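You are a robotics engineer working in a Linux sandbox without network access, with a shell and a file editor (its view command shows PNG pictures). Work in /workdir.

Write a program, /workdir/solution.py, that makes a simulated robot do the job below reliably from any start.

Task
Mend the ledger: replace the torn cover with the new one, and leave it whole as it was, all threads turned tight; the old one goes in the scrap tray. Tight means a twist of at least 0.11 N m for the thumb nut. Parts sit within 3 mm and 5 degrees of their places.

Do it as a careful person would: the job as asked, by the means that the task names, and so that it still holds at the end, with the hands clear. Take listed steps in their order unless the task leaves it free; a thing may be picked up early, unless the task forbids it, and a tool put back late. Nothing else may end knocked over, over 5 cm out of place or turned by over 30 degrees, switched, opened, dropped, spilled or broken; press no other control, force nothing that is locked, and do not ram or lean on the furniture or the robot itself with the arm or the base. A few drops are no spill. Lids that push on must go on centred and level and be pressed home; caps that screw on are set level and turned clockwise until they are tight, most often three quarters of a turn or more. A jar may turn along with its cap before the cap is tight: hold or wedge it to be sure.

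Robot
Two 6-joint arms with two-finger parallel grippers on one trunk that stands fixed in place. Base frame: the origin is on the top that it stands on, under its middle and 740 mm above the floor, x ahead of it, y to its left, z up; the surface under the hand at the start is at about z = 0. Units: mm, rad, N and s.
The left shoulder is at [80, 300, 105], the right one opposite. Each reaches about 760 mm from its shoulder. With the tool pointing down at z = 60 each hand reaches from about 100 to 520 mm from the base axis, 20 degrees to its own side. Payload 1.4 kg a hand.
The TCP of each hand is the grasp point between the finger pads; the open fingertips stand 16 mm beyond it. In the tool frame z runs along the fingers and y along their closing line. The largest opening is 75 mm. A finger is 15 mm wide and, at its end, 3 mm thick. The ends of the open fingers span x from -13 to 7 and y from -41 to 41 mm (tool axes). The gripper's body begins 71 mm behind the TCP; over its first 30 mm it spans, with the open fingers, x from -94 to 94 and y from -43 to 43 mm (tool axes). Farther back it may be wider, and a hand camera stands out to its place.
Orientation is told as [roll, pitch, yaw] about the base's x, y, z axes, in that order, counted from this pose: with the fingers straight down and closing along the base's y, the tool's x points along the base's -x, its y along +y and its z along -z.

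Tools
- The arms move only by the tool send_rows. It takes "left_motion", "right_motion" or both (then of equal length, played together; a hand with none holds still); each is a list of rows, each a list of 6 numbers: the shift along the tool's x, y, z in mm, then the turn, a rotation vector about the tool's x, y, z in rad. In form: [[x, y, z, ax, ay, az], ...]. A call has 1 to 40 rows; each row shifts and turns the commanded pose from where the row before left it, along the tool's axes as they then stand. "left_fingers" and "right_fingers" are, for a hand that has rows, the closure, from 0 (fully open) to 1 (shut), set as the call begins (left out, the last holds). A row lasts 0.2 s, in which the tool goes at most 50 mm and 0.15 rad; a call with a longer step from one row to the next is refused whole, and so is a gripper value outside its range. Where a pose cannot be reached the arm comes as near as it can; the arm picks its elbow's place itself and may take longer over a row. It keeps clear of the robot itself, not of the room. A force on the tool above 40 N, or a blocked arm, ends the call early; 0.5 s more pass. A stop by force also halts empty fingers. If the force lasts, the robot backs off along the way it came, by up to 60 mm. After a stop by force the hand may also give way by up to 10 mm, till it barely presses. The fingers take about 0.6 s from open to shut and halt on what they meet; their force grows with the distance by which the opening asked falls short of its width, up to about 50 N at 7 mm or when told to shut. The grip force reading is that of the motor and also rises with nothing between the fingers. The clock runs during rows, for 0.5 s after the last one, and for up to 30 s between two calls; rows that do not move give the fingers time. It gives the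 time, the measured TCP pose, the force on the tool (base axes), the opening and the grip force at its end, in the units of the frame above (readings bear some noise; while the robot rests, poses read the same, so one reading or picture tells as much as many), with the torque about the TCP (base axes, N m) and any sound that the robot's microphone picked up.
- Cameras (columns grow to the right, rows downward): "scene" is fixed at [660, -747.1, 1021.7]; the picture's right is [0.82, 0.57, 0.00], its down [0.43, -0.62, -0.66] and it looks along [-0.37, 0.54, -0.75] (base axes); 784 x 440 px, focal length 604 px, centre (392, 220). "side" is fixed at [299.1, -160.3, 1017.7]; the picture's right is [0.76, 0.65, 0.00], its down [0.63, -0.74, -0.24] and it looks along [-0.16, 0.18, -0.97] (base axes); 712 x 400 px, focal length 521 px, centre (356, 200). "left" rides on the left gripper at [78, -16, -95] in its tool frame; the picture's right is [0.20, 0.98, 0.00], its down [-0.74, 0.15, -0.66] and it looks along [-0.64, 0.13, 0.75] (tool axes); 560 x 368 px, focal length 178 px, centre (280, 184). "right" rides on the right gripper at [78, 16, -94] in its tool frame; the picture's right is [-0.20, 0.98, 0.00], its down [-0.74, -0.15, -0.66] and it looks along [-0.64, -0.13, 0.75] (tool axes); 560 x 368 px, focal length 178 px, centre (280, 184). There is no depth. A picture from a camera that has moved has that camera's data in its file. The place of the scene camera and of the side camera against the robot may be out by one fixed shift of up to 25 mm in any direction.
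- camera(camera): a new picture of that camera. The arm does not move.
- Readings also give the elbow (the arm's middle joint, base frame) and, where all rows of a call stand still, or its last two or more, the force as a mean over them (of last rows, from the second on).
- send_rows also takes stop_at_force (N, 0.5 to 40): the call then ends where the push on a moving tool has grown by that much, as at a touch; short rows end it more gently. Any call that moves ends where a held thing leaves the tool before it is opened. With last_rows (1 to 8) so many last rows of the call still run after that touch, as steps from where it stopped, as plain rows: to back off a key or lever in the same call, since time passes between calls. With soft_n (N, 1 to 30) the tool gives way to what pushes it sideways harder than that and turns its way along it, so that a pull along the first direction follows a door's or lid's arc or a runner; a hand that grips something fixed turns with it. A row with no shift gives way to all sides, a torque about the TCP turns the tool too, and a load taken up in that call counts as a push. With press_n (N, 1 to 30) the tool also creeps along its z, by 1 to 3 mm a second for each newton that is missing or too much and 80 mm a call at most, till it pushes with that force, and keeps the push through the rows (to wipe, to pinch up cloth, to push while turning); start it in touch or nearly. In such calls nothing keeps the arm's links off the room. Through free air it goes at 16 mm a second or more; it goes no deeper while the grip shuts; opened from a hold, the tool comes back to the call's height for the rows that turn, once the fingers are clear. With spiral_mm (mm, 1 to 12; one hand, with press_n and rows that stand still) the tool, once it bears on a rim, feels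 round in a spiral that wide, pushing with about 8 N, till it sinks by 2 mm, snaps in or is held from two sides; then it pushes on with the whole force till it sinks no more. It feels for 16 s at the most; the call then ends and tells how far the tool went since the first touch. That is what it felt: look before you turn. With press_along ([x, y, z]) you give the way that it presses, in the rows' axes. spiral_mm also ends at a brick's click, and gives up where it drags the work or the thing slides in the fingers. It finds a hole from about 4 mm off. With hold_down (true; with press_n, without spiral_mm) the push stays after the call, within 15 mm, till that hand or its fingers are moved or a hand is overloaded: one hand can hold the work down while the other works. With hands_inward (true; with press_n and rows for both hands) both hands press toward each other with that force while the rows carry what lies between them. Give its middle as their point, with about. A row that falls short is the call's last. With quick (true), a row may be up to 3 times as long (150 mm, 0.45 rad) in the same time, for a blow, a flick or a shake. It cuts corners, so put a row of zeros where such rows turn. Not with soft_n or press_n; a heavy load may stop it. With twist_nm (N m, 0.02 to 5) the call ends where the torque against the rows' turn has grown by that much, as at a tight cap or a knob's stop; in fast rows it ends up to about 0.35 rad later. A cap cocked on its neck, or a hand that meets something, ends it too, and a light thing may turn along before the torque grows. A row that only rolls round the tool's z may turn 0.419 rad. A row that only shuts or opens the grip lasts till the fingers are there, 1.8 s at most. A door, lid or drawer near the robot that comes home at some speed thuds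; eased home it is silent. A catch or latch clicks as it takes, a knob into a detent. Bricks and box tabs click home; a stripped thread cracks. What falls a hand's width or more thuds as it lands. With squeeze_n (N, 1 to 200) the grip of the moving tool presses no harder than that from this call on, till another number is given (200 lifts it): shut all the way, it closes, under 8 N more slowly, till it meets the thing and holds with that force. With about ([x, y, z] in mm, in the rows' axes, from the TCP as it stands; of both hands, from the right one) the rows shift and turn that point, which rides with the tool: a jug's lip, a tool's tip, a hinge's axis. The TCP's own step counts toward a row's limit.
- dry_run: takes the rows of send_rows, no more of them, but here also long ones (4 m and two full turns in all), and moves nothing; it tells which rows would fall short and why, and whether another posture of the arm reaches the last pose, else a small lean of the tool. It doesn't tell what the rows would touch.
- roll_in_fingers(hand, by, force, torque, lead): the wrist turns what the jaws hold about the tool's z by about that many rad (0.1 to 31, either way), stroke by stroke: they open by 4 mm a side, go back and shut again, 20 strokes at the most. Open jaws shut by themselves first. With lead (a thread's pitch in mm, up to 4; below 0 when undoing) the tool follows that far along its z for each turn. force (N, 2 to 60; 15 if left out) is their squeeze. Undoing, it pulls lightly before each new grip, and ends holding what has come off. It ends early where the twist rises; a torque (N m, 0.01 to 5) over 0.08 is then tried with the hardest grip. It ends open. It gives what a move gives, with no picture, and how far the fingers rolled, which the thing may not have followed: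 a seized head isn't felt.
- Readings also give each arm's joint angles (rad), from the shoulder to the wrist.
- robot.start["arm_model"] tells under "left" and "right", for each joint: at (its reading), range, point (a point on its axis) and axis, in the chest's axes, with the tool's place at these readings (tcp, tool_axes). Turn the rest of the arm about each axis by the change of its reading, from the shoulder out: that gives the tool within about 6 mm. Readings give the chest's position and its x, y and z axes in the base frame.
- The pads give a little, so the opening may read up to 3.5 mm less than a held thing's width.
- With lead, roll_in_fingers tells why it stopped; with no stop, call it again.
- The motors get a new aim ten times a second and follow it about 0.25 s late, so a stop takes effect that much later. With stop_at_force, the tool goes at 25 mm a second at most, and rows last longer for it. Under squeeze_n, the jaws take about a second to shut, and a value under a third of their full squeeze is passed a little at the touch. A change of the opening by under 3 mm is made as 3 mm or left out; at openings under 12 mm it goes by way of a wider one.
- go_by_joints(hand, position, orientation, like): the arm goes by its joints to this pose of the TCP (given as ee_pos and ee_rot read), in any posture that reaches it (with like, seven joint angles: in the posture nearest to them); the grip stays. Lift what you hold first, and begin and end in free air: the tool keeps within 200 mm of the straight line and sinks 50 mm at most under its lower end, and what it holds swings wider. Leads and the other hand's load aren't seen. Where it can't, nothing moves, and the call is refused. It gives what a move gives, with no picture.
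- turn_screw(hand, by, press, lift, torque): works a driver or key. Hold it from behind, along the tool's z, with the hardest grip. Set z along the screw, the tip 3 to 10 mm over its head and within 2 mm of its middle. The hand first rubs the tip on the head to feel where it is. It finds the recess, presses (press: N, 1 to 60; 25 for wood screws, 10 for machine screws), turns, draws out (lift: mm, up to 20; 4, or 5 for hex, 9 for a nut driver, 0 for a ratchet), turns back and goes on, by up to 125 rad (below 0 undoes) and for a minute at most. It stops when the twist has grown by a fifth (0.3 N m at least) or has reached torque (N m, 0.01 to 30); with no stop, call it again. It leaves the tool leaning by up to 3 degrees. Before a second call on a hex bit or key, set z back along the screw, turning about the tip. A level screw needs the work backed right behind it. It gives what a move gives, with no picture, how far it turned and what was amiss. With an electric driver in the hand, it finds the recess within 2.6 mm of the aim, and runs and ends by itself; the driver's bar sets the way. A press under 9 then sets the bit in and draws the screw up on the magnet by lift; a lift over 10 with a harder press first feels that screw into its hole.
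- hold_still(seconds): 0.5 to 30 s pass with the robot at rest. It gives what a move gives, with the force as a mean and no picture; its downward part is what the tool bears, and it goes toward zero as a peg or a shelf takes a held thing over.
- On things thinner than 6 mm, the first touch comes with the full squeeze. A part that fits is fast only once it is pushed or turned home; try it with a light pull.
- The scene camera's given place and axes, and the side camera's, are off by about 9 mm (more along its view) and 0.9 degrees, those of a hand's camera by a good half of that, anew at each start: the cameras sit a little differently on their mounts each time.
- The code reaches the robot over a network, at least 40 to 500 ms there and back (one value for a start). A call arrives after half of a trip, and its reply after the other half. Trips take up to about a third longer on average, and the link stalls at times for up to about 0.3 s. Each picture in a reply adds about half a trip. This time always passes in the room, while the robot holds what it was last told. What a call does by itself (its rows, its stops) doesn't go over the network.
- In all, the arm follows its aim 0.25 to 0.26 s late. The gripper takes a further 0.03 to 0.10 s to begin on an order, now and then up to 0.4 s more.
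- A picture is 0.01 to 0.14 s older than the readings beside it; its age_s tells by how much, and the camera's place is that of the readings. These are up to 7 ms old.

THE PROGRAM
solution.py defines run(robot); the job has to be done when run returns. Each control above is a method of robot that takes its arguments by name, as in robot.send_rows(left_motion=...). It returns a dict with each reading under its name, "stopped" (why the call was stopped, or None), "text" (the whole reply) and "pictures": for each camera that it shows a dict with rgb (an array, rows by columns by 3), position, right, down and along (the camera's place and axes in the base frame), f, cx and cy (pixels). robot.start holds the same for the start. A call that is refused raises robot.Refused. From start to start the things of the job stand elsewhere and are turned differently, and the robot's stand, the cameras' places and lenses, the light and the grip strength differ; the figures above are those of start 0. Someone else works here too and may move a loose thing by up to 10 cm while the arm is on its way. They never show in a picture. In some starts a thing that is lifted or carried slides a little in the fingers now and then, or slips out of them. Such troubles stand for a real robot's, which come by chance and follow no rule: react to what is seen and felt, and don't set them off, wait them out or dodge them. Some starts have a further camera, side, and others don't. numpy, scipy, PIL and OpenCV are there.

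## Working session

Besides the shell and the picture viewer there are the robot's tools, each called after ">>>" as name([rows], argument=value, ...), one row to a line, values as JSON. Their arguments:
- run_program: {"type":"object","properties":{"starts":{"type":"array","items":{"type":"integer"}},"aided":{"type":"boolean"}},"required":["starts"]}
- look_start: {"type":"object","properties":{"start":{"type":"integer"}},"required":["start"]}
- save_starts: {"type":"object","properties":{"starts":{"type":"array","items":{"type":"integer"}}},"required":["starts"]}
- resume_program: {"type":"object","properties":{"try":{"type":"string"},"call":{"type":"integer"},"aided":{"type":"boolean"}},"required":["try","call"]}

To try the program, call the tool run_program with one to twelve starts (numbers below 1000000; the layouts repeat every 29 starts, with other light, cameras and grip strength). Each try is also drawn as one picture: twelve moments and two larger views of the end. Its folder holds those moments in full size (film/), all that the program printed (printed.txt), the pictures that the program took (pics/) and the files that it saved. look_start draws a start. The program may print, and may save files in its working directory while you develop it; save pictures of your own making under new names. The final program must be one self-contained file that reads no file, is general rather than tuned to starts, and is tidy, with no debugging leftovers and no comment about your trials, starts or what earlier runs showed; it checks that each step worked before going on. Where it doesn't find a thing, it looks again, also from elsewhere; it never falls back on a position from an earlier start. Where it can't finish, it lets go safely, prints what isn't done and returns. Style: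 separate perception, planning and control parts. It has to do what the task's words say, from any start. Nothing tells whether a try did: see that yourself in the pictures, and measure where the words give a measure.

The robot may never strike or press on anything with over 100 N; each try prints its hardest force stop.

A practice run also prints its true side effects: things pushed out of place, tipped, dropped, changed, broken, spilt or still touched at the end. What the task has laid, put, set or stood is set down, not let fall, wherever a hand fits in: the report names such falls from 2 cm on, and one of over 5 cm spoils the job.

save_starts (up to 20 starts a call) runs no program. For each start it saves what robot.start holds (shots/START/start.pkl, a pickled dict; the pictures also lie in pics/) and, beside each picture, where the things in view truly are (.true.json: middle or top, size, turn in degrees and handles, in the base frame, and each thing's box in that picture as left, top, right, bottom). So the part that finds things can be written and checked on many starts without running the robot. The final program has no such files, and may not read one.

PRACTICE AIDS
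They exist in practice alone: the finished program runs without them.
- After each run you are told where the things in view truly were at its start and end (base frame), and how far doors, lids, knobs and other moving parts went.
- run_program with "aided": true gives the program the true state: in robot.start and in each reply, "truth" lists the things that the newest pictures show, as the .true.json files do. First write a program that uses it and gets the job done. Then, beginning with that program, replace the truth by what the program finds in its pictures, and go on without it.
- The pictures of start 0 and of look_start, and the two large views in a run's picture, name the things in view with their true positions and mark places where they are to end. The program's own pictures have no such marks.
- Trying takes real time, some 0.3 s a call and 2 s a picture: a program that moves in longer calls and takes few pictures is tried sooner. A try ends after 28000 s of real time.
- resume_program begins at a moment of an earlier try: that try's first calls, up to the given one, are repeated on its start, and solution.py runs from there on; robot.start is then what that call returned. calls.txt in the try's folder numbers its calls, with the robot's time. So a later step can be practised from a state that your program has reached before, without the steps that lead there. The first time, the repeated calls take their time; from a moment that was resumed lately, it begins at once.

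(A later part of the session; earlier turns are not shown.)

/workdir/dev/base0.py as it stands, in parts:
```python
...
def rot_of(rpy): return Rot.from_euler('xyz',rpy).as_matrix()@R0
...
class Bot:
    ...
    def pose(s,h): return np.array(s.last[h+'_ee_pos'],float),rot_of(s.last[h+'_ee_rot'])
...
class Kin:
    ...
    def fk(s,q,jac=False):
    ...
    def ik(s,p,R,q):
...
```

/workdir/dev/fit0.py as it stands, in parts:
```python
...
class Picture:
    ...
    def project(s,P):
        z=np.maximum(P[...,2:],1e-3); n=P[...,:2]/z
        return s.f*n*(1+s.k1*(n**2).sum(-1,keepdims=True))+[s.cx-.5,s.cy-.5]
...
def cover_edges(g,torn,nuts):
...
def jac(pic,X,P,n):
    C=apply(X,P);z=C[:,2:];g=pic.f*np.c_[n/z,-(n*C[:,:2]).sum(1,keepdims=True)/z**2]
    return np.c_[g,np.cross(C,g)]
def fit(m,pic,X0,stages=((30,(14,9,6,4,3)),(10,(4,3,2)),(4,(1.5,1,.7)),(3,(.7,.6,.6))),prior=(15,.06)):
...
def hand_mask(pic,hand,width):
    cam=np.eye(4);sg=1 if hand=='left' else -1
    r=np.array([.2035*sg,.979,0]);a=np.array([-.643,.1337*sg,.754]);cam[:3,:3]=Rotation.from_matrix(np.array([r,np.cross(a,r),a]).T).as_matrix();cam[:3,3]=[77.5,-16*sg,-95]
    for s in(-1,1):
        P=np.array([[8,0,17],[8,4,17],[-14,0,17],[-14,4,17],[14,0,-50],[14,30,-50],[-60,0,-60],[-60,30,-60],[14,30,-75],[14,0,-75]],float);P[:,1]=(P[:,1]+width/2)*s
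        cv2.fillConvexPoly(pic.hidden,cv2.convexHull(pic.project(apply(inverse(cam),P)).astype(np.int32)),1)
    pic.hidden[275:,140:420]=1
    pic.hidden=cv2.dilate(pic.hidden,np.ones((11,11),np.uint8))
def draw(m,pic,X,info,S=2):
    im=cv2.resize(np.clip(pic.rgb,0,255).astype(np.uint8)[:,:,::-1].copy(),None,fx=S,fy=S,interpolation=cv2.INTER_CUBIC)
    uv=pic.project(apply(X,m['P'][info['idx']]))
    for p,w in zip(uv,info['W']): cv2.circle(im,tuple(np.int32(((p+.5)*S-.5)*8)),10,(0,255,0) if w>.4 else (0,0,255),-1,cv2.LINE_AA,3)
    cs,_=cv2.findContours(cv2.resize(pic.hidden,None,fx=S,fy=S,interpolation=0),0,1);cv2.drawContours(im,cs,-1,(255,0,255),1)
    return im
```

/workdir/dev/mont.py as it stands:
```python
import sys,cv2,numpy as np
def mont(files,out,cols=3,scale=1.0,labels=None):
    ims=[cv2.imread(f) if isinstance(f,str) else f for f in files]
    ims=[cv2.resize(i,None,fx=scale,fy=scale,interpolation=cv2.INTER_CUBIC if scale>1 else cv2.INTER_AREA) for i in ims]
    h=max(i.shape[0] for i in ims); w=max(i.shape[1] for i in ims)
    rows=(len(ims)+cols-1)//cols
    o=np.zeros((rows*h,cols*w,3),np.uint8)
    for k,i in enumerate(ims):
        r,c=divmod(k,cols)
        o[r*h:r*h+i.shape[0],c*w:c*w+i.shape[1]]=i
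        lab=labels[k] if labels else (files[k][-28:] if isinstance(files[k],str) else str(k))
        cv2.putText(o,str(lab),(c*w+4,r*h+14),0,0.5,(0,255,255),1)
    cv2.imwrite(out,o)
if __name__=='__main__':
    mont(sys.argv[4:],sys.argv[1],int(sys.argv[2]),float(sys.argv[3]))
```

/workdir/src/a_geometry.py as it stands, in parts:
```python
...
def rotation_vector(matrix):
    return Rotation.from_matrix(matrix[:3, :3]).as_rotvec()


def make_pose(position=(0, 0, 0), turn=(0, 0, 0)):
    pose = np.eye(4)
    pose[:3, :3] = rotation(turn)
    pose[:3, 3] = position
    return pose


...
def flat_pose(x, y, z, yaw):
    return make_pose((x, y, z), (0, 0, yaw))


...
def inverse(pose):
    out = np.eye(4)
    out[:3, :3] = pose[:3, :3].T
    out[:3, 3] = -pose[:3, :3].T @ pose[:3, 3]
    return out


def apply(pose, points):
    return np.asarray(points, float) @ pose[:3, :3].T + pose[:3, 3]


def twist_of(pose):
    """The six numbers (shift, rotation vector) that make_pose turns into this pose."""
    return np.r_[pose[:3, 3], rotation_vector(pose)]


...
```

```bash
cd /workdir; cat > dev/fitall.py <<'E'
import sys,pickle,time; sys.path.insert(0,'dev')
from fit0 import *
from mont import mont
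np.set_printoptions(suppress=True,precision=2,linewidth=200)
out=[];ims=[]
for run in sys.argv[1:]:
    L=pickle.load(open(f'runs/{run}/log.pkl','rb'));k=0;corr={}
    for i,(n,kw,r) in enumerate(L):
        if n!='camera': continue
        h=kw['camera'];name='torn cover' if k<26 or k>=40 else 'new cover';k+=1
        T=[t for t in L[i-1][2]['truth'] if t['name']==name][0]
        O=flat_pose(*T['centre'][:2],T['foot_top_z'][0],np.radians(T['yaw']))
        pic=Picture(r['pictures'][h]);hand_mask(pic,h,L[i-1][2][h+'_gripper_width'])
        m=cover_edges(G,name[0]=='t',name[0]=='t');X0=inverse(pic.pose)@O
        X,info=fit(m,pic,X0)
        q=(info['W']>.4).mean()
        if q<.75 and h in corr:
            X2,i2=fit(m,pic,corr[h]@X0)
            if (i2['W']>.4).mean()>q: X,info,q=X2,i2,(i2['W']>.4).mean()
        if q>.75: corr[h]=X@inverse(X0)
        out.append(dict(run=run,i=i,h=h,name=name,O=O,X=X,X0=X0,q=q,pic=r['pictures'][h],r=L[i-1][2],prev=L[i-3][2],start=L[0][2]))
        C=O@inverse(X);good=info['W']>.4
        print(run,i,h,name,len(info['idx']),round(q,2),'rms',np.sqrt(np.mean(info['res'][good]**2)).round(2),C[:3,3]-pic.pose[:3,3],np.degrees(rotation_vector(C[:3,:3]@pic.pose[:3,:3].T)))
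        if k%9==1 and len(ims)<6: ims.append(draw(m,pic,X,info)[:560,100:1020])
for o in out: o['start']={k:v for k,v in o['start'].items() if k!='pictures'}
pickle.dump(out,open('dev/fits.pkl','wb'));mont(ims,'view/a.png',2)
E
time python3 dev/fitall.py 005_start4 005_start1 005_start12 > dev/fitall.txt; head -52 dev/fitall.txt | cut -c12-; awk '{print $7}' dev/fitall.txt | sort -n | head -20 | xargs
```

```text
4 left torn cover 178 0.74 rms 0.37 [ 9.71 20.62 -4.5 ] [ 0.26  0.58 -2.82]
7 left torn cover 162 0.93 rms 0.29 [15.78  4.4   6.75] [ 4.06 -0.08 -2.69]
10 left torn cover 160 0.94 rms 0.29 [8.61 9.3  5.17] [ 3.84  1.04 -3.03]
13 left torn cover 113 0.97 rms 0.34 [13.52  1.7   7.45] [ 4.5   0.27 -2.83]
16 left torn cover 120 1.0 rms 0.4 [13.9   6.49  7.  ] [ 4.34  0.39 -2.66]
19 left torn cover 186 0.96 rms 0.36 [1.73 7.19 2.21] [ 2.33  1.05 -3.34]
22 left torn cover 151 0.76 rms 0.47 [11.12 22.68  1.03] [-0.15  1.55 -2.97]
25 left torn cover 132 0.73 rms 0.35 [16.77 23.87 -1.99] [ 0.62  1.47 -2.78]
28 left torn cover 169 0.93 rms 0.35 [0.01 6.36 0.78] [ 2.74  1.13 -3.27]
31 left torn cover 163 0.94 rms 0.31 [-0.35  0.81 -7.3 ] [ 4.75  1.26 -2.52]
34 left torn cover 174 0.85 rms 0.3 [ 2.87 12.03  0.48] [ 3.33  0.88 -3.02]
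37 left torn cover 177 0.87 rms 0.35 [3.42 9.   1.3 ] [ 3.47  0.4  -3.06]
40 left torn cover 104 1.0 rms 0.41 [14.55  4.96  6.83] [ 3.45  0.84 -3.29]
43 left torn cover 135 0.92 rms 0.36 [16.57  1.97  6.37] [ 3.88  0.24 -2.74]
46 left torn cover 199 0.94 rms 0.36 [1.69 4.24 1.73] [ 3.23  1.55 -3.16]
49 left torn cover 157 0.85 rms 0.3 [-3.22  2.5   1.19] [ 2.5   0.95 -3.33]
52 left torn cover 130 0.97 rms 0.43 [13.34  7.38  6.76] [ 4.34  0.27 -2.62]
55 left torn cover 173 0.85 rms 0.42 [15.37  3.28  6.81] [ 3.79  0.11 -2.73]
58 left torn cover 128 0.91 rms 0.37 [-4.4  13.02 -4.25] [ 2.11  0.36 -3.18]
61 left torn cover 161 0.8 rms 0.36 [15.51  0.98  6.87] [ 3.77 -0.11 -2.75]
64 left torn cover 149 0.95 rms 0.3 [ 0.87  4.44 -2.71] [ 3.91  1.25 -2.59]
67 left torn cover 145 0.83 rms 0.3 [4.11 8.47 3.97] [ 3.57  0.93 -2.9 ]
70 left torn cover 92 0.82 rms 0.45 [18.04  1.13  5.63] [ 3.69  0.1  -2.9 ]
73 left torn cover 169 0.88 rms 0.38 [14.   10.33  5.6 ] [ 4.46  0.05 -2.65]
76 left torn cover 155 0.94 rms 0.3 [14.36  2.46  6.52] [ 3.81 -0.14 -2.99]
79 left torn cover 136 0.94 rms 0.32 [15.28  1.64  7.34] [ 3.69 -0.01 -2.97]
85 right new cover 183 1.0 rms 0.26 [-5.85  1.03  0.75] [-0.58  0.   -0.88]
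88 right new cover 210 1.0 rms 0.29 [-0.32  2.11  0.11] [ 0.67 -0.79 -0.79]
91 right new cover 222 1.0 rms 0.28 [-1.66  3.74 -0.33] [ 0.4  -0.88 -0.85]
94 right new cover 192 0.98 rms 0.31 [-0.64  2.47 -0.34] [ 0.4  -0.9  -1.16]
97 right new cover 202 0.99 rms 0.28 [-2.79  3.45 -1.39] [ 0.27 -0.57 -1.03]
100 right new cover 205 0.99 rms 0.27 [-8.01  3.47 -0.8 ] [-0.32 -0.48 -1.1 ]
103 right new cover 211 0.98 rms 0.42 [-6.85  2.7  -1.58] [-0.13 -0.65 -0.59]
106 right new cover 160 1.0 rms 0.37 [-4.    3.72 -1.24] [ 0.2 -0.6 -0.6]
109 right new cover 180 0.99 rms 0.26 [-1.14  1.42  1.54] [ 0.77 -1.19 -0.93]
112 right new cover 204 0.99 rms 0.25 [-5.11  3.64 -0.06] [-0.25 -0.11 -0.98]
115 right new cover 210 1.0 rms 0.39 [-2.28  3.5  -1.02] [ 0.4  -0.9  -0.77]
118 right new cover 165 1.0 rms 0.28 [-4.38  4.25 -2.09] [-0.03 -1.   -0.98]
121 right new cover 201 1.0 rms 0.29 [-0.42  2.67  0.09] [ 0.61 -1.36 -0.8 ]
124 right new cover 183 1.0 rms 0.28 [-5.36  2.46 -0.69] [ 0.01 -0.22 -1.03]
130 right torn cover 172 0.91 rms 0.33 [-6.72 -5.44 -3.22] [ 0.71 -0.33 -1.35]
133 right torn cover 175 0.83 rms 0.41 [-7.08  0.19 -2.99] [ 0.86  0.11 -0.93]
136 right torn cover 132 0.89 rms 0.28 [-6.67 -3.25 -2.89] [ 0.49 -0.41 -1.25]
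139 right torn cover 143 0.83 rms 0.31 [-4.82  2.35 -0.76] [ 1.23  0.33 -0.72]
142 right torn cover 176 0.84 rms 0.26 [-3.62  3.89 -0.83] [ 0.47  0.53 -1.23]
145 right torn cover 191 0.85 rms 0.36 [-1.37  1.57 -0.21] [ 1.41  0.39 -0.78]
148 right torn cover 185 0.92 rms 0.34 [-7.18 -3.14 -3.41] [ 0.5  -0.02 -1.33]
151 right torn cover 140 0.92 rms 0.35 [-7.01  2.46 -2.33] [ 0.33  0.07 -1.  ]
154 right torn cover 159 0.86 rms 0.26 [-3.97  6.95 -0.44] [-0.2   0.31 -0.94]
157 right torn cover 176 0.86 rms 0.3 [-2.96  3.29 -0.77] [ 0.55  0.43 -1.26]
160 right torn cover 181 0.86 rms 0.34 [-1.95  2.63  0.29] [ 1.41  0.27 -0.81]
163 right torn cover 128 0.91 rms 0.33 [-6.88 -2.65 -3.02] [ 0.35 -0.16 -1.35]
0.23 0.32 0.4 0.43 0.44 0.47 0.47 0.49 0.52 0.52 0.6 0.73 0.74 0.76 0.8 0.82 0.83 0.83 0.83 0.83
real	0m5.753s
user	0m5.580s
sys	0m0.540s
```

View /workdir/view/a.png

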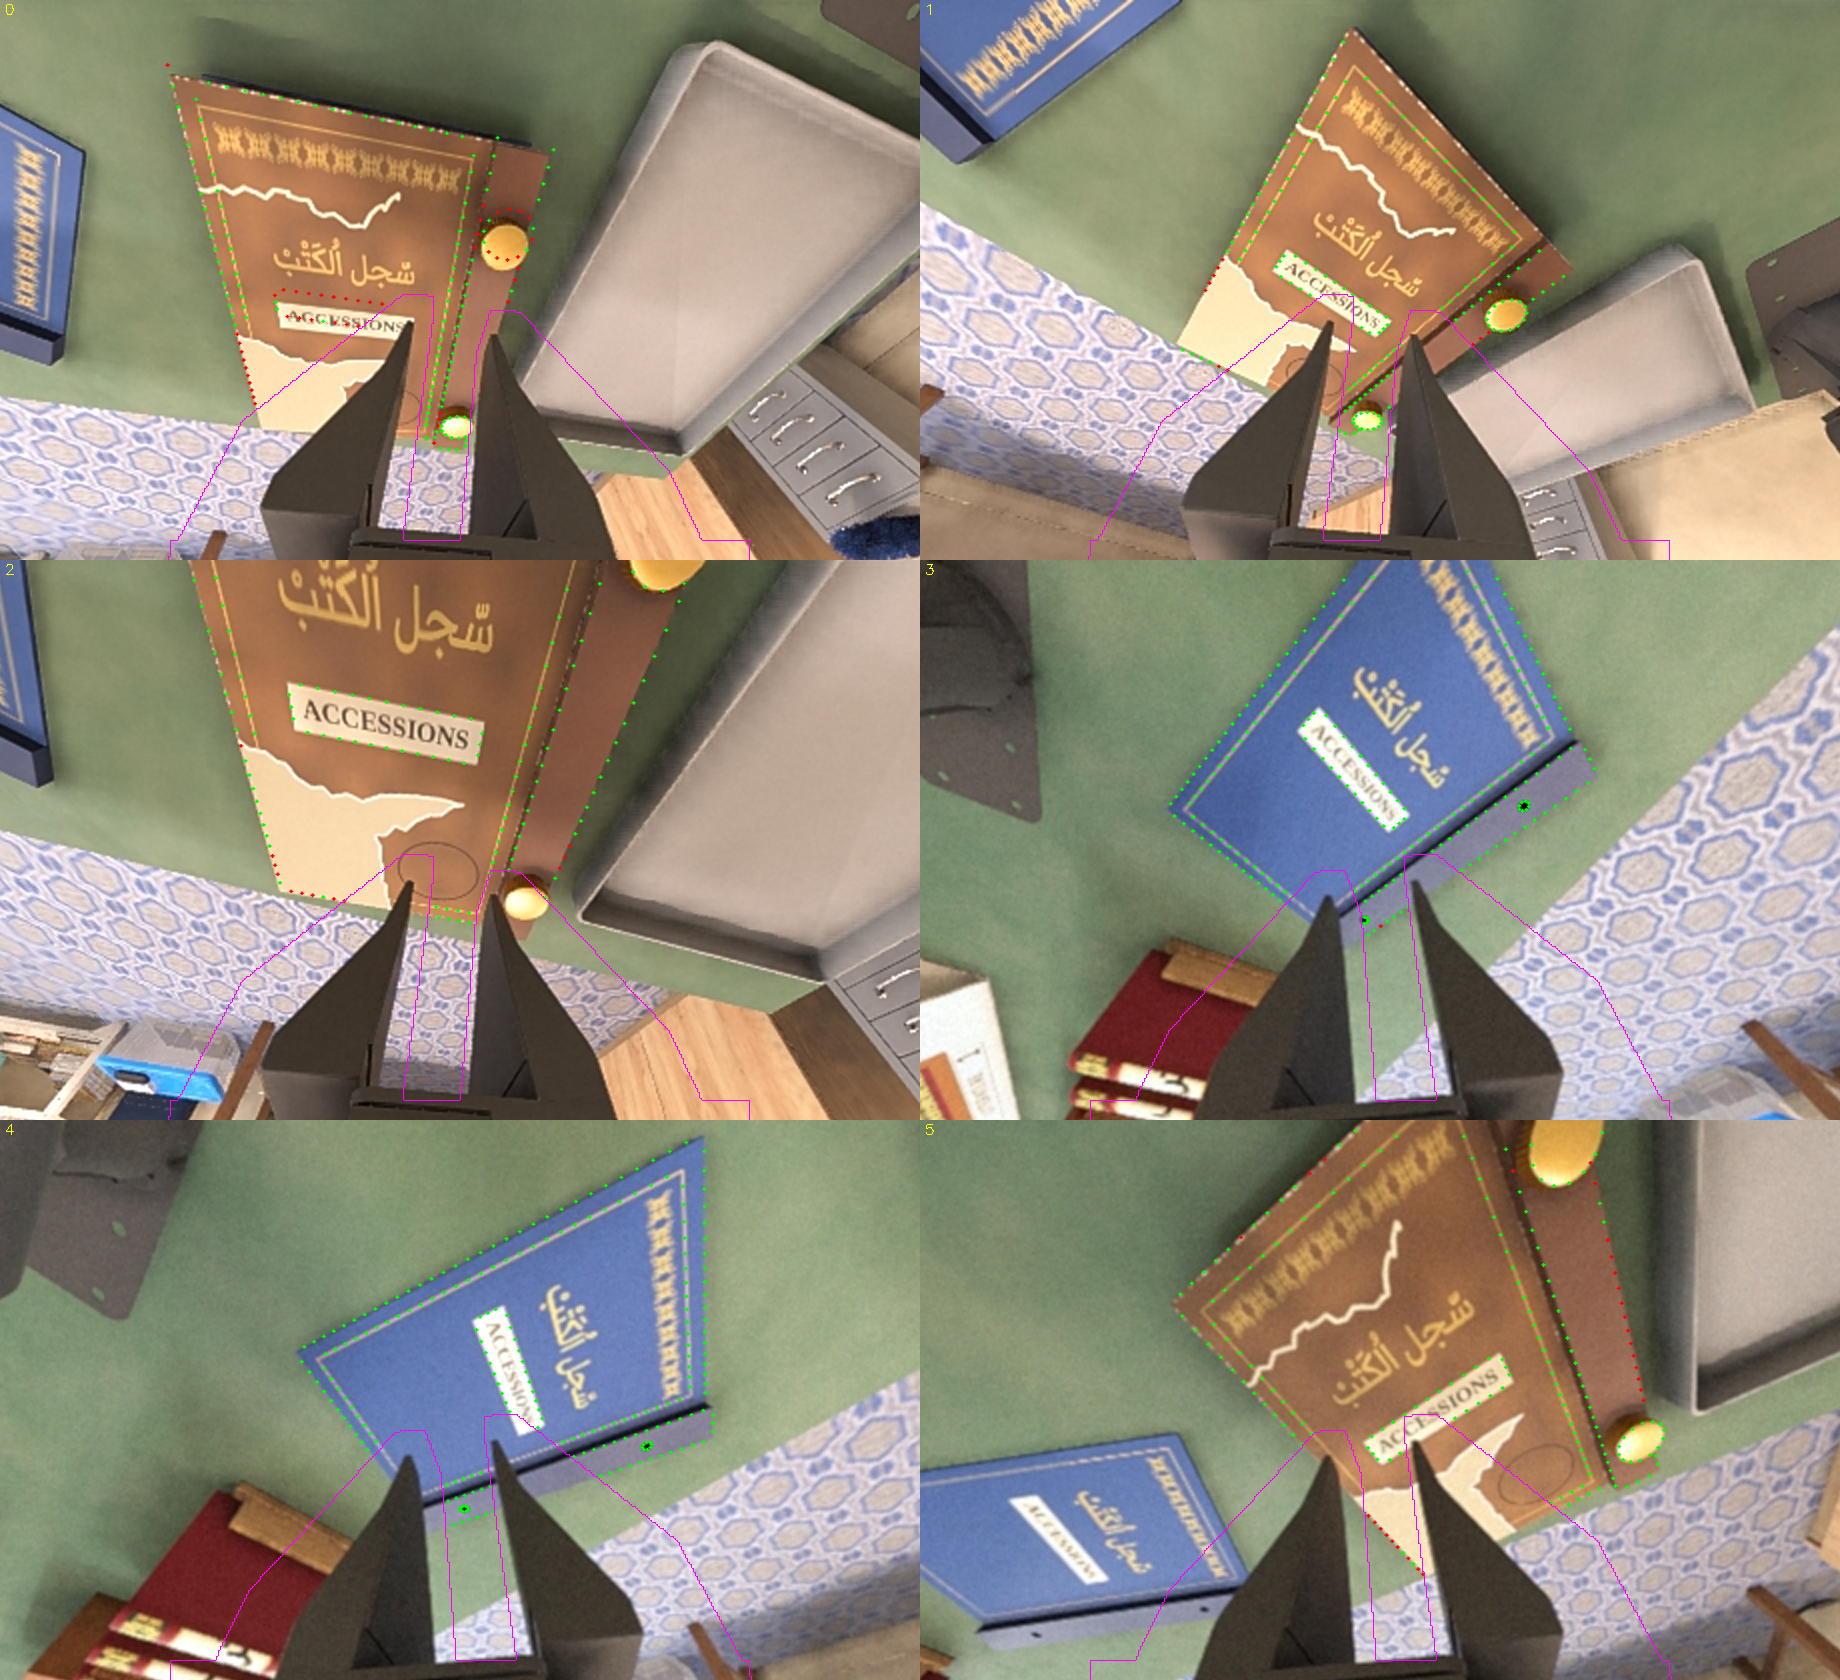

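```bash
cd /workdir; cat > dev/geom.py <<'E'
import sys,pickle,time; sys.path.insert(0,'dev')
from fit0 import *
np.set_printoptions(suppress=True,precision=2,linewidth=200)
F=pickle.load(open('dev/fits.pkl','rb'));rng=np.random.default_rng(0)
for o in F:
    o['P']=Picture(o['pic']);hand_mask(o['P'],o['h'],o['r'][o['h']+'_gripper_width']);o['t']=o['name'][0]=='t'
    if o['q']<.88:
        m=cover_edges(G,o['t'],o['t']);best=0
        for k in range(14):
            X,info=fit(m,o['P'],make_pose(rng.normal(0,5,3),rng.normal(0,.025,3))@(o['X0'] if k%2 else o['X']))
            if info['W'].sum()>best: best=info['W'].sum();o['X']=X;o['q']=(info['W']>.4).mean()
print(sorted(round(o['q'],2) for o in F)[:20])
g=dict(G);keys=['bx0','bx1','by','lx0','lx1','ly0','ly1','board','bar','nut','nutz','hx','hy','hr'];k1=0
for it in range(4):
    H=np.zeros((len(keys)+2,)*2);b=np.zeros(len(keys)+2);stats={}
    for o in F:
        if o['q']<.75: continue
        pic=o['P'];pic.k1=k1;m=cover_edges(g,o['t'],o['t'])
        o['X'],info=fit(m,pic,o['X'],stages=((3,(.7,.6,.6)),));X=o['X'];idx,n=info['idx'],info['n'];o['H']=info['H']
        W=info['W']*np.where(np.char.startswith(m['name'][idx],'o_')&o['t'],.1,1)
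        f=lambda mm:(pic.project(apply(X,mm['P'][idx]))*n).sum(1)
        f0=f(m);A=[]
        for k in keys: A.append((f(cover_edges({**g,k:g[k]+.01},o['t'],o['t']))-f0)/.01)
        pic.k1+=1e-3;A.append((f(m)-f0)/1e-3);pic.k1-=1e-3
        pic.f+=.1;A.append((f(m)-f0)/.1);pic.f-=.1
        A=np.array(A).T;J=jac(pic,X,m['P'][idx],n);e=info['c']-f0
        Q=np.diag(W)-(J*W[:,None])@np.linalg.solve((J.T*W)@J,J.T*W)
        H+=A.T@Q@A;b+=A.T@Q@e
        for nm,ee,w in zip(m['name'][idx],e,info['W']):
            stats.setdefault((o['t'],nm),[]).append((ee,w))
    d=np.linalg.solve(H+1e-3*np.eye(len(b)),b);print('df',d[-1]);d=np.linalg.solve(H[:-1,:-1],b[:-1])
    for k,x in zip(keys,d): g[k]+=x
    k1+=d[-1];print({k:round(float(v),2) for k,v in g.items()},k1)
for k,v in sorted(stats.items()):
    v=np.array(v);ok=v[:,1]>.4;print(k[0],k[1],len(v),ok.mean().round(2),v[ok,0].mean().round(2),v[ok,0].std().round(2))
for o in F: del o['P']
pickle.dump(F,open('dev/fits2.pkl','wb'))
E
time python3 dev/geom.py
```

```text
[np.float64(0.43), np.float64(0.53), np.float64(0.8), np.float64(0.82), np.float64(0.83), np.float64(0.83), np.float64(0.83), np.float64(0.84), np.float64(0.84), np.float64(0.85), np.float64(0.85), np.float64(0.85), np.float64(0.85), np.float64(0.85), np.float64(0.85), np.float64(0.85), np.float64(0.85), np.float64(0.86), np.float64(0.86), np.float64(0.86)]
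df 0.06178665069909578
{'bx0': -73.96, 'bx1': 47.71, 'by': 103.27, 'lx0': -55.16, 'lx1': 28.93, 'ly0': -9.52, 'ly1': 9.36, 'board': 3.18, 'bar': 56.2, 'nut': 12.14, 'nutz': 24.41, 'hx': 69.25, 'hy': 69.99, 'hr': 3.04} 0.0002399271970366662
df -0.029698037976250855
{'bx0': -74.0, 'bx1': 47.56, 'by': 103.24, 'lx0': -55.22, 'lx1': 28.79, 'ly0': -9.49, 'ly1': 9.38, 'board': 3.17, 'bar': 56.05, 'nut': 12.14, 'nutz': 24.3, 'hx': 69.08, 'hy': 69.98, 'hr': 3.03} 0.0002183268643648673
df -0.16082737651596268
{'bx0': -74.02, 'bx1': 47.5, 'by': 103.22, 'lx0': -55.25, 'lx1': 28.75, 'ly0': -9.48, 'ly1': 9.39, 'board': 3.15, 'bar': 55.98, 'nut': 12.15, 'nutz': 24.2, 'hx': 69.01, 'hy': 69.99, 'hr': 3.03} 0.0003054687230989687
df -0.19361078246020366
{'bx0': -74.02, 'bx1': 47.48, 'by': 103.22, 'lx0': -55.26, 'lx1': 28.73, 'ly0': -9.47, 'ly1': 9.4, 'board': 3.15, 'bar': 55.96, 'nut': 12.14, 'nutz': 24.17, 'hx': 68.99, 'hy': 69.99, 'hr': 3.04} 0.0003218511417116662
False b_bot 391 1.0 0.06 0.12
False b_fore 891 1.0 0.04 0.16
False b_spine 962 1.0 -0.02 0.15
False b_top 511 1.0 -0.05 0.12
False bar_in 817 1.0 -0.07 0.15
False hole 501 1.0 0.05 0.29
False l_bot 410 1.0 -0.08 0.15
False l_top 429 1.0 -0.08 0.1
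False l_x0 112 1.0 -0.06 0.19
False l_x1 100 1.0 -0.06 0.2
False o_barb 80 0.94 -0.01 0.29
False o_bart 59 0.78 -0.25 0.39
False o_bot 458 1.0 0.12 0.12
False o_fore 770 1.0 -0.06 0.11
False o_spine 831 0.91 -0.17 0.41
False o_top 480 1.0 0.15 0.12
False u_fore 130 0.97 -0.45 0.28
False u_spine 91 0.9 0.11 0.25
False u_top 28 0.89 -0.32 0.26
True b_bot 405 1.0 -0.01 0.17
True b_fore 1259 0.99 -0.08 0.17
True b_spine 2344 0.99 -0.0 0.14
True b_top 1336 1.0 -0.03 0.15
True bar_in 1488 0.9 0.05 0.27
True l_bot 875 1.0 0.03 0.14
True l_top 926 1.0 0.03 0.14
True l_x0 257 1.0 -0.05 0.19
True l_x1 245 1.0 0.02 0.19
True nut 1211 1.0 -0.05 0.3
True o_barb 204 1.0 0.08 0.23
True o_bart 195 0.88 -0.24 0.35
True o_bot 1106 0.79 0.08 0.42
True o_fore 1858 0.74 0.07 0.38
True o_spine 1224 0.72 0.04 0.47
True o_top 1232 0.95 0.09 0.4
real	0m36.828s
user	0m36.604s
sys	0m1.286s
```

```bash
cd /workdir; cat > dev/armfit.py <<'E'
import sys,pickle,time; sys.path.insert(0,'dev')
from fit0 import *
from base0 import Kin,rot_of
np.set_printoptions(suppress=True,precision=2,linewidth=220)
F=pickle.load(open('dev/fits2.pkl','rb'))
def P4(p,R): T=np.eye(4);T[:3,:3]=R;T[:3,3]=p;return T
for run in('005_start4','005_start1','005_start12'):
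  for h in('left','right'):
    D=[o for o in F if o['run']==run and o['h']==h and o['q']>.78]
    K=Kin(D[0]['start'],h)
    for o in D:
        o['cam']=Picture(o['pic']).pose;o['qr']=np.array(o['r'][h+'_joint angles'])[K.k]
        o['dir']=np.sign(o['qr']-np.array(o['prev'][h+'_joint angles'])[K.k]) if h+'_joint angles' in o['prev'] else np.zeros(6)
    M=np.mean([twist_of(inverse(P4(*K.fk(o['qr'])))@o['cam']) for o in D],0);M=make_pose(M[:3],M[3:])
    print(run,h,len(D),'mount',twist_of(M), 'sd',np.std([twist_of(inverse(M)@inverse(P4(*K.fk(o['qr'])))@o['cam']) for o in D],0)*[1,1,1,57,57,57])
    for o in D:
        # joint angles that reproduce the reported camera pose
        T=o['cam']@inverse(M);o['q2']=K.ik(T[:3,3],T[:3,:3],o['qr'])[0]
        p,R,J,A,Pt=K.fk(o['q2'],True);c=p+R@[-44,0,-110]
        masses=[(1.2,(Pt[1]+Pt[2])/2,2),(1.0,(Pt[2]+Pt[3])/2,3),(.5,Pt[4],4),(.4,Pt[5],5),(.7,c,6)]
        o['tau']=np.array([sum(A[j]@np.cross((x-Pt[j])/1000,[0,0,-9.81*m]) for m,x,n in masses if j<n) for j in range(6)])
    for name,use in(('offs',[]),('offs+sag',['sag']),('offs+sag+back',['sag','back']),('+geom',['sag','back','geom'])):
        def res(x):
            out=[];E=[]
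            for o in D:
                q=o['q2']+x[:6]+('sag' in use)*x[18:24]*o['tau']+('back' in use)*x[24:30]*o['dir']
                if 'geom' in use: q=q+x[30:36]*np.sin(o['q2'])+x[36:42]*np.cos(o['q2'])
                C=P4(*K.fk(q))@M@make_pose(x[6:9],x[9:12]);k=12 if o['t'] else 15
                O=o['O']@flat_pose(x[k],x[k+1],0,x[k+2]);e=twist_of(o['X']@inverse(O)@C)
                S=np.linalg.inv(o['H'])*.3+np.diag([.15**2]*3+[.0008**2]*3)
                out.append(np.linalg.solve(np.linalg.cholesky(S),e))
                Ct=O@inverse(o['X']);tp=inverse(M)[:3,3];E.append(np.r_[apply(Ct,tp)-apply(C,tp),np.degrees(rotation_vector(Ct@inverse(C)))])
            res.E=np.array(E)
            return np.r_[np.concatenate(out),x/np.r_[[.05]*6,[4]*3,[.008]*3,[.4,.4,.006]*2,[.02]*6,[.01]*6,[.02]*12]]
        s=least_squares(res,np.zeros(42),x_scale=np.r_[[.01]*6,[1]*3,[.01]*3,[1,1,.01]*2,[.01]*24],loss='soft_l1',max_nfev=12);x=s.x;res(x)
        print('  ',name,'cost',round(s.cost),'rms',res.E.std(0),'offs',np.degrees(x[:6]),'mount',x[6:9],np.degrees(x[9:12]))
        if use: print('        sag',np.degrees(x[18:24]),'back',np.degrees(x[24:30]),np.degrees(x[30:]) if 'geom' in use else '')
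E
time python3 dev/armfit.py
```

```text
005_start4 left 26 mount [ 77.89 -16.58 -95.54  -0.6   -0.49   1.3 ] sd [0.29 0.55 0.52 0.06 0.05 0.05]
   offs cost 290 rms [0.83 0.83 0.47 0.29 0.28 0.2 ] offs [-1.39  0.04  1.75  0.91  1.76 -2.28] mount [ 2.75  1.36 -8.02] [0.2  0.15 0.11]
   offs+sag cost 378 rms [0.96 0.97 0.6  0.3  0.31 0.19] offs [-0.48  1.54 -0.48  1.97  1.64 -1.85] mount [ 2.99 -1.22 -4.05] [0.32 0.2  0.08]
        sag [-0.   -0.07 -0.04  1.21 -0.27  0.  ] back [0. 0. 0. 0. 0. 0.] 
   offs+sag+back cost 468 rms [1.3  1.29 0.96 0.39 0.39 0.22] offs [-0.33  0.95 -0.32  1.81  1.78 -1.81] mount [ 2.9  -0.67 -3.  ] [0.6  0.27 0.08]
        sag [ 0.   -0.02 -0.07  1.13 -0.06  0.  ] back [ 0.32 -0.31  0.47 -0.35 -0.18 -0.01] 
   +geom cost 858 rms [3.03 1.61 1.01 0.42 0.6  0.16] offs [-0.2  -0.01 -0.    0.44  0.92 -1.08] mount [ 0.75 -0.1  -0.56] [0.76 0.18 0.92]
        sag [-0.   -0.04  0.07  0.18  0.02 -0.  ] back [-0.   -0.02 -0.01  0.02 -0.03 -0.04] [-0.22 -0.   -0.    0.42  0.92 -0.05 -0.05 -0.   -0.02  0.13  0.04 -0.71]
005_start4 right 26 mount [ 77.42  15.83 -95.58  -0.52  -0.63   1.69] sd [0.56 0.41 0.3  0.06 0.05 0.05]
   offs cost 244 rms [0.81 0.77 0.4  0.28 0.21 0.2 ] offs [-0.44  0.57  0.17 -1.21  0.15  0.64] mount [ 1.31  1.11 -4.3 ] [0.51 0.32 0.19]
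   offs+sag cost 199 rms [0.79 0.74 0.41 0.26 0.34 0.19] offs [ 0.29 -1.27 -0.14 -1.03  0.25  0.89] mount [ 1.39 -0.38 -2.28] [0.5  0.38 0.08]
        sag [ 0.    0.12  0.16  0.75  1.38 -0.  ] back [0. 0. 0. 0. 0. 0.] 
   offs+sag+back cost 205 rms [0.86 0.73 0.41 0.27 0.32 0.19] offs [ 0.32 -1.16 -0.18 -0.68  0.24  0.92] mount [ 1.27 -1.1  -1.36] [0.46 0.32 0.19]
        sag [-0.    0.11  0.11  0.6   0.31 -0.  ] back [-0.13  0.04  0.02 -0.04 -0.02  0.03] 
   +geom cost 161 rms [0.61 0.64 0.36 0.24 0.28 0.15] offs [-0.06 -0.65 -0.82 -0.55  0.09  0.83] mount [ 1.84 -0.42 -1.66] [ 0.61  0.26 -0.03]
        sag [ 0.    0.06  0.26  0.46  0.72 -0.  ] back [ 0.08  0.11  0.07 -0.08  0.17  0.  ] [-0.33  0.4  -0.22 -0.35  0.04 -0.12  0.64 -0.11 -0.07 -0.03  1.43 -0.15]
005_start1 left 24 mount [ 77.83 -15.74 -95.61  -0.6   -0.49   1.3 ] sd [0.27 0.39 0.34 0.04 0.05 0.05]
   offs cost 325 rms [0.91 1.33 0.73 0.2  0.27 0.14] offs [-3.35  1.73  0.46  3.98 -1.06  0.99] mount [-1.86  8.33  4.51] [-0.38  0.25 -0.04]
   offs+sag cost 1780 rms [4.52 3.29 0.85 0.3  0.87 0.22] offs [-2.6   0.23  0.07  1.34  0.39  0.06] mount [0.3  2.13 0.69] [-1.02 -0.14 -0.63]
        sag [-0.    0.06  0.37  0.3   0.01  0.  ] back [0. 0. 0. 0. 0. 0.] 
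   offs+sag+back cost 2244 rms [5.7  3.73 1.06 0.31 0.51 0.23] offs [-2.29  0.1   0.07  0.78  0.78  0.15] mount [0.34 1.17 0.34] [-0.61  0.2  -0.41]
        sag [-0.    0.05  0.37  0.21  0.02  0.  ] back [-0.18  0.09 -0.05  0.01 -0.13  0.01] 
   +geom cost 924 rms [2.55 2.33 1.16 0.54 1.08 0.33] offs [-1.73  0.52 -0.07  1.89 -0.49 -0.12] mount [0.1  3.88 1.83] [-1.67 -0.15 -0.36]
        sag [-0.    0.17 -0.02  0.33 -0.08  0.  ] back [-0.29  0.23 -0.19  0.12 -0.15  0.01] [-1.47 -0.39 -0.03  1.91 -0.48 -0.26 -0.83  0.73 -0.16  0.15 -0.15 -0.14]
005_start1 right 26 mount [ 78.14  16.57 -95.53  -0.52  -0.63   1.69] sd [0.49 0.45 0.44 0.06 0.05 0.04]
   offs cost 382 rms [0.81 0.86 1.24 0.43 0.23 0.18] offs [ 0.16  0.26  0.33 -0.84  1.22  2.47] mount [ 3.97  1.71 -3.41] [-0.28 -0.05 -0.24]
   offs+sag cost 284 rms [0.76 0.74 1.12 0.39 0.27 0.17] offs [ 0.02 -1.29 -1.37 -0.46  1.22  2.5 ] mount [ 4.17  0.83 -1.37] [-0.21 -0.06 -0.28]
        sag [-0.    0.17  0.31  0.77  1.31 -0.  ] back [0. 0. 0. 0. 0. 0.] 
   offs+sag+back cost 288 rms [0.8  0.82 1.13 0.4  0.28 0.16] offs [ 0.02 -1.35 -1.95 -0.49  1.16  2.37] mount [ 4.65  0.96 -1.07] [-0.11 -0.24 -0.19]
        sag [-0.    0.18  0.41  0.62  1.26 -0.01] back [-0.03 -0.91 -0.96 -0.68 -0.06 -0.05] 
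   +geom cost 274 rms [0.78 0.8  1.1  0.4  0.26 0.16] offs [ 0.25 -1.02 -0.69 -0.18  0.7   2.57] mount [ 4.2   0.89 -1.03] [-0.17 -0.05 -0.36]
        sag [ 0.    0.15  0.29  0.72  0.36 -0.  ] back [ 0.11 -0.35 -0.18 -0.41  0.03  0.12] [-0.35  0.01 -0.49 -0.3   0.52 -0.06  0.03 -0.23  0.28  0.02  0.68  0.06]
005_start12 left 26 mount [ 78.16 -15.75 -95.33  -0.6   -0.49   1.3 ] sd [0.31 0.47 0.48 0.06 0.06 0.07]
   offs cost 351 rms [1.07 0.94 0.9  0.33 0.27 0.18] offs [-1.4   1.42  0.72  1.49 -0.45 -0.11] mount [-0.91  3.37  4.61] [-0.2   0.19  0.54]
   offs+sag cost 878 rms [1.84 1.81 1.9  0.41 0.57 0.21] offs [-0.98  0.41  0.01  0.82  0.29 -0.41] mount [0.14 1.68 0.75] [-0.82 -0.12  0.17]
        sag [-0.    0.19  0.07  0.18  0.02 -0.  ] back [0. 0. 0. 0. 0. 0.] 
   offs+sag+back cost 951 rms [1.21 1.49 1.69 0.47 0.78 0.19] offs [-1.04  0.67  0.01  0.83  0.06 -0.54] mount [0.03 2.23 1.13] [-1.13 -0.32  0.21]
        sag [-0.    0.16  0.07  0.21  0.04 -0.  ] back [-0.15 -0.26  0.18 -0.07 -0.14 -0.  ] 
   +geom cost 812 rms [1.9  2.01 1.86 0.37 0.52 0.18] offs [-0.54  0.31 -0.01  0.63  0.08 -0.42] mount [0.09 1.39 0.66] [-0.7  -0.18  0.2 ]
        sag [ 0.    0.21 -0.05  0.18  0.01 -0.  ] back [-0.13 -0.13  0.08 -0.03 -0.13 -0.01] [-0.38 -0.18  0.    0.64  0.07 -0.04 -0.37  0.41 -0.08  0.03  0.02 -0.24]
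005_start12 right 26 mount [ 78.47  16.53 -95.22  -0.52  -0.63   1.69] sd [0.65 0.43 0.34 0.09 0.05 0.05]
   offs cost 481 rms [1.06 1.25 0.9  0.47 0.37 0.2 ] offs [ 2.   -0.41  1.5  -4.78  1.15 -2.12] mount [-3.86 -1.89  3.59] [-0.85  0.22  0.92]
   offs+sag cost 820 rms [1.7  2.08 0.92 0.71 0.46 0.23] offs [ 2.34 -1.56  0.11 -4.67  1.51 -1.08] mount [-2.77 -1.8   2.39] [-1.3  -0.05  1.09]
        sag [ 0.    0.09  0.43 -0.66  0.26  0.  ] back [0. 0. 0. 0. 0. 0.] 
   offs+sag+back cost 1568 rms [3.28 2.66 1.14 0.75 0.71 0.21] offs [ 1.66  0.36  0.03 -3.3   0.91 -0.53] mount [-0.64 -0.93  2.14] [-1.02 -0.1  -0.14]
        sag [-0.   -0.02  0.18 -0.48  0.05  0.  ] back [-0.23 -0.11  0.4   0.25 -0.03  0.03] 
   +geom cost 785 rms [1.61 1.76 1.32 0.47 0.94 0.3 ] offs [ 0.95 -2.15  0.35 -2.92  0.44 -1.64] mount [-3.2  -0.07  3.3 ] [-0.49  0.09  0.98]
        sag [ 0.    0.19  0.59 -0.03 -0.01 -0.  ] back [ 0.48 -0.05 -0.31  0.68 -0.72  0.65] [ 1.39  1.5   0.35 -2.7   0.45 -0.39 -0.08 -2.26 -0.66 -1.14 -0.03 -0.19]
real	1m1.813s
user	1m24.692s
sys	0m0.111s
```

```bash
cd /workdir; python3 - <<'E'
import re
s=open('dev/armfit.py').read()
a=s.index("        s=least_squares");b=s.index("        print('  ',name")
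s=s[:a]+"""        x=np.zeros(42)
        for it in range(5):
            r=res(x);J=np.array([(res(x+1e-5*e)-r)/1e-5 for e in np.eye(42)]).T
            w=1/np.sqrt(1+(r/4)**2) if it>1 else np.ones(len(r))
            x-=np.linalg.solve((J.T*w)@J,J.T@(w*r))
        cost=(res(x)**2).sum()
"""+s[b:].replace('s.cost','cost')
s=s.replace("    for name,use in","""    for key,get in(('cam',lambda o:o['cam'][:3,3]),('ee',lambda o:np.array(o['r'][h+'_ee_pos']))):
        A=np.concatenate([np.c_[K.fk(o['qr'])[1],np.eye(3)] for o in D]);y=np.concatenate([get(o)-K.fk(o['qr'])[0] for o in D]);c=np.linalg.lstsq(A,y,rcond=None)[0];print(key,c,(A@c-y).std())
    A=np.concatenate([np.c_[rot_of(o['r'][h+'_ee_rot']),np.eye(3)] for o in D]);y=np.concatenate([o['cam'][:3,3]-o['r'][h+'_ee_pos'] for o in D]);c=np.linalg.lstsq(A,y,rcond=None)[0];print('cam-ee',c,(A@c-y).std())
    for name,use in""").replace("(('offs',[]),('offs+sag',['sag']),","(('offs+sag',['sag']),")
open('dev/armfit.py','w').write(s)
E
time python3 dev/armfit.py
```

```text
005_start4 left 26 mount [ 77.89 -16.58 -95.54  -0.6   -0.49   1.3 ] sd [0.29 0.55 0.52 0.06 0.05 0.05]
cam [ 77.9  -16.08 -94.54  -0.55  -0.59   1.04] 0.23847941479525583
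ee [ 0.08  0.05 -0.08 -0.07 -0.06  0.07] 0.2444813884853529
cam-ee [ 77.81 -16.18 -94.91  -0.45  -0.56   0.53] 0.16758388261225443
   offs+sag cost 1720 rms [0.7  0.69 0.48 0.3  0.29 0.19] offs [-0.79 -0.34  0.2   1.56  1.7  -2.11] mount [ 2.87 -1.24 -4.9 ] [0.19 0.21 0.16]
        sag [ 0.    0.03  0.15  0.93  0.63 -0.  ] back [0. 0. 0. 0. 0. 0.] 
   offs+sag+back cost 1693 rms [0.67 0.69 0.47 0.3  0.29 0.19] offs [-0.79 -0.36  0.26  1.54  1.69 -2.15] mount [ 2.87 -1.21 -5.  ] [0.19 0.21 0.16]
        sag [ 0.    0.03  0.14  0.93  0.71 -0.  ] back [-0.11 -0.1  -0.13 -0.06 -0.05  0.12] 
   +geom cost 962 rms [0.59 0.71 0.49 0.29 0.28 0.13] offs [-0.73  0.66 -1.57  0.32  2.33 -1.87] mount [ 3.    3.37 -9.92] [0.22 0.19 0.13]
        sag [ 0.    0.04  0.24  0.87 -0.1   0.02] back [-0.07  0.07  0.11  0.14 -0.07  0.11] [-1.   -0.62  0.74  0.63 -0.6   0.03  1.41  0.67 -0.14 -1.12 -0.52 -0.25]
005_start4 right 26 mount [ 77.42  15.83 -95.58  -0.52  -0.63   1.69] sd [0.56 0.41 0.3  0.06 0.05 0.05]
cam [ 77.82  16.21 -94.38   0.79  -0.42   1.19] 0.18459261975196836
ee [ 0.03  0.03  0.08 -0.11  0.01  0.23] 0.2461852203258144
cam-ee [ 77.75  16.14 -94.48   0.87  -0.39   0.97] 0.13723797156554282
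   offs+sag cost 816 rms [0.72 0.69 0.4  0.24 0.31 0.19] offs [ 0.26 -1.16 -0.97 -0.9   0.19  0.69] mount [ 1.9  -0.52 -1.73] [0.56 0.21 0.13]
        sag [ 0.    0.11  0.28  0.55  2.1  -0.02] back [0. 0. 0. 0. 0. 0.] 
   offs+sag+back cost 772 rms [0.65 0.7  0.38 0.24 0.29 0.18] offs [ 0.25 -1.15 -0.73 -1.03  0.18  0.52] mount [ 2.02 -0.2  -2.18] [0.58 0.2  0.11]
        sag [ 0.    0.11  0.25  0.51  2.97 -0.03] back [ 0.02  0.08  0.04 -0.06  0.19 -0.18] 
   +geom cost 667 rms [0.59 0.61 0.36 0.24 0.28 0.14] offs [-0.17 -0.49 -1.69 -0.35  0.35  0.61] mount [ 2.13 -0.41 -1.54] [0.59 0.18 0.1 ]
        sag [ 0.   -0.05  0.42  0.34  0.74 -0.02] back [ 0.08  0.1   0.07 -0.07  0.16 -0.05] [-0.22  1.43 -0.23 -0.47 -0.19 -0.08  0.78  0.28 -0.1  -0.18  1.44 -0.08]
005_start1 left 24 mount [ 77.83 -15.74 -95.61  -0.6   -0.49   1.3 ] sd [0.27 0.39 0.34 0.04 0.05 0.05]
cam [ 77.72 -16.13 -94.2    0.41   0.51   1.39] 0.18951933486343156
ee [-0.16  0.08  0.75 -0.15  0.07  1.01] 0.22117270770839048
cam-ee [ 77.83 -16.2  -94.68   0.53   0.45   0.68] 0.17274528359516692
   offs+sag cost 1157 rms [0.63 0.67 0.52 0.21 0.18 0.13] offs [-3.89  0.74 -0.    4.62 -1.18  1.84] mount [-1.66  4.52 10.21] [-0.23  0.13  0.08]
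        sag [ 0.   -0.02  0.11  1.    0.77  0.01] back [0. 0. 0. 0. 0. 0.] 
   offs+sag+back cost 1136 rms [0.63 0.64 0.51 0.2  0.18 0.13] offs [-3.89  0.73 -0.01  4.62 -1.18  1.85] mount [-1.63  4.48 10.23] [-0.24  0.13  0.08]
        sag [ 0.   -0.02  0.11  1.    0.77  0.01] back [ 0.03  0.35  0.49  0.35 -0.05  0.23] 
   +geom cost 815 rms [0.59 0.6  0.51 0.19 0.18 0.13] offs [-3.05 -0.69 -2.59  3.76 -0.38  2.03] mount [-1.58  6.92  7.77] [-0.22  0.11  0.06]
        sag [ 0.   -0.05  0.3   0.89 -0.03  0.01] back [ 0.08  0.26  0.38  0.24 -0.07  0.17] [-1.17  0.83  0.96  0.69 -0.79  0.08  0.84  2.58 -0.04 -0.53 -0.03 -0.16]
005_start1 right 26 mount [ 78.14  16.57 -95.53  -0.52  -0.63   1.69] sd [0.49 0.45 0.44 0.06 0.05 0.04]
cam [ 77.82  16.17 -94.73  -0.72   0.49   0.81] 0.19354427438246685
ee [-0.02  0.07  0.13  0.03  0.01  0.29] 0.23382928475418413
cam-ee [ 77.84  16.11 -94.85  -0.75   0.49   0.53] 0.1650344638297015
   offs+sag cost 1622 rms [0.66 0.77 1.12 0.4  0.26 0.17] offs [ 0.05 -1.54 -1.75 -0.51  1.24  2.49] mount [ 4.62  1.13 -1.26] [-0.16 -0.17 -0.23]
        sag [ 0.    0.19  0.42  0.74  1.53 -0.02] back [0. 0. 0. 0. 0. 0.] 
   offs+sag+back cost 1572 rms [0.66 0.77 1.11 0.4  0.26 0.17] offs [ 0.04 -1.6  -1.7  -0.59  1.2   2.43] mount [ 4.77  1.29 -1.36] [-0.15 -0.21 -0.27]
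        sag [ 0.    0.19  0.42  0.68  1.19 -0.02] back [-0.08 -0.38 -0.31 -0.32 -0.05 -0.02] 
   +geom cost 1407 rms [0.65 0.78 1.05 0.4  0.26 0.14] offs [ 0.17 -4.42  0.06 -0.79  1.67  2.42] mount [ 4.84  2.43 -2.43] [-0.13 -0.21 -0.28]
        sag [ 0.    0.42  0.22  0.8   0.21 -0.01] back [-0.03 -0.33 -0.28 -0.33 -0.06  0.07] [-0.37 -1.83 -0.3  -0.17 -0.44 -0.09  0.16  1.67  0.24 -0.15  0.39  0.08]
005_start12 left 26 mount [ 78.16 -15.75 -95.33  -0.6   -0.49   1.3 ] sd [0.31 0.47 0.48 0.06 0.06 0.07]
cam [ 77.9  -16.2  -95.01   0.29   0.81   0.3 ] 0.1828852119915155
ee [ 0.04 -0.06 -0.14 -0.19  0.15 -0.25] 0.23872889044835238
cam-ee [ 77.85 -16.15 -95.13   0.47   0.63   0.31] 0.1642718417987078
   offs+sag cost 1797 rms [0.87 0.92 0.87 0.3  0.29 0.18] offs [-1.4   1.27 -0.63  2.42 -0.45 -0.62] mount [-1.21 -0.3   9.27] [-0.17  0.32  0.33]
        sag [ 0.   -0.02  0.09  1.08  1.98 -0.01] back [0. 0. 0. 0. 0. 0.] 
   offs+sag+back cost 1738 rms [0.85 0.92 0.87 0.3  0.29 0.16] offs [-1.38  1.23 -0.73  2.42 -0.45 -0.65] mount [-1.17 -0.33  9.23] [-0.17  0.31  0.32]
        sag [ 0.   -0.02  0.1   1.05  2.08 -0.01] back [-0.03 -0.16 -0.17 -0.13 -0.17  0.36] 
   +geom cost 1419 rms [0.79 0.82 0.86 0.3  0.27 0.14] offs [-0.96  4.09 -2.7   0.83 -0.57 -0.51] mount [-1.23  4.06  4.6 ] [-0.16  0.33  0.33]
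        sag [ 0.   -0.28  0.45  0.79  0.3  -0.01] back [ 0.02  0.02  0.03 -0.01 -0.17  0.31] [-1.18  1.21  0.69  0.59  0.14  0.08  0.69 -0.53  0.42 -0.73  0.12 -0.16]
005_start12 right 26 mount [ 78.47  16.53 -95.22  -0.52  -0.63   1.69] sd [0.65 0.43 0.34 0.09 0.05 0.05]
cam [ 77.89  16.17 -94.84  -0.95   0.42   0.42] 0.1582698563325958
ee [ 0.13 -0.03 -0.04 -0.    0.26 -0.19] 0.21049204578182557
cam-ee [ 77.74  16.21 -95.04  -0.98   0.19   0.37] 0.15008137356856308
   offs+sag cost 2203 rms [0.46 0.68 0.43 0.25 0.25 0.18] offs [ 2.2  -1.74  1.09 -4.26  0.99 -2.06] mount [-3.12 -3.32  8.42] [-0.37  0.26  0.28]
        sag [ 0.    0.12 -0.05  0.67  2.28  0.  ] back [0. 0. 0. 0. 0. 0.] 
   offs+sag+back cost 2159 rms [0.47 0.68 0.45 0.24 0.24 0.18] offs [ 2.21 -1.8   1.11 -4.27  1.01 -2.1 ] mount [-3.09 -3.29  8.38] [-0.35  0.28  0.29]
        sag [ 0.    0.12 -0.05  0.68  1.61  0.  ] back [ 0.01  0.04  0.08 -0.04 -0.18  0.07] 
   +geom cost 2014 rms [0.47 0.65 0.44 0.23 0.26 0.17] offs [ 1.96 -3.46  2.06 -3.43  0.9  -2.11] mount [-3.12 -3.97  8.96] [-0.3   0.27  0.28]
        sag [ 0.    0.28 -0.19  0.79  0.38 -0.  ] back [-0.05  0.02  0.06 -0.06 -0.13  0.14] [ 0.29 -1.15 -0.38 -0.72  0.13 -0.17  0.01  0.72  0.01  0.    0.76  0.05]
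real	0m24.107s
user	0m24.082s
sys	0m0.095s
```

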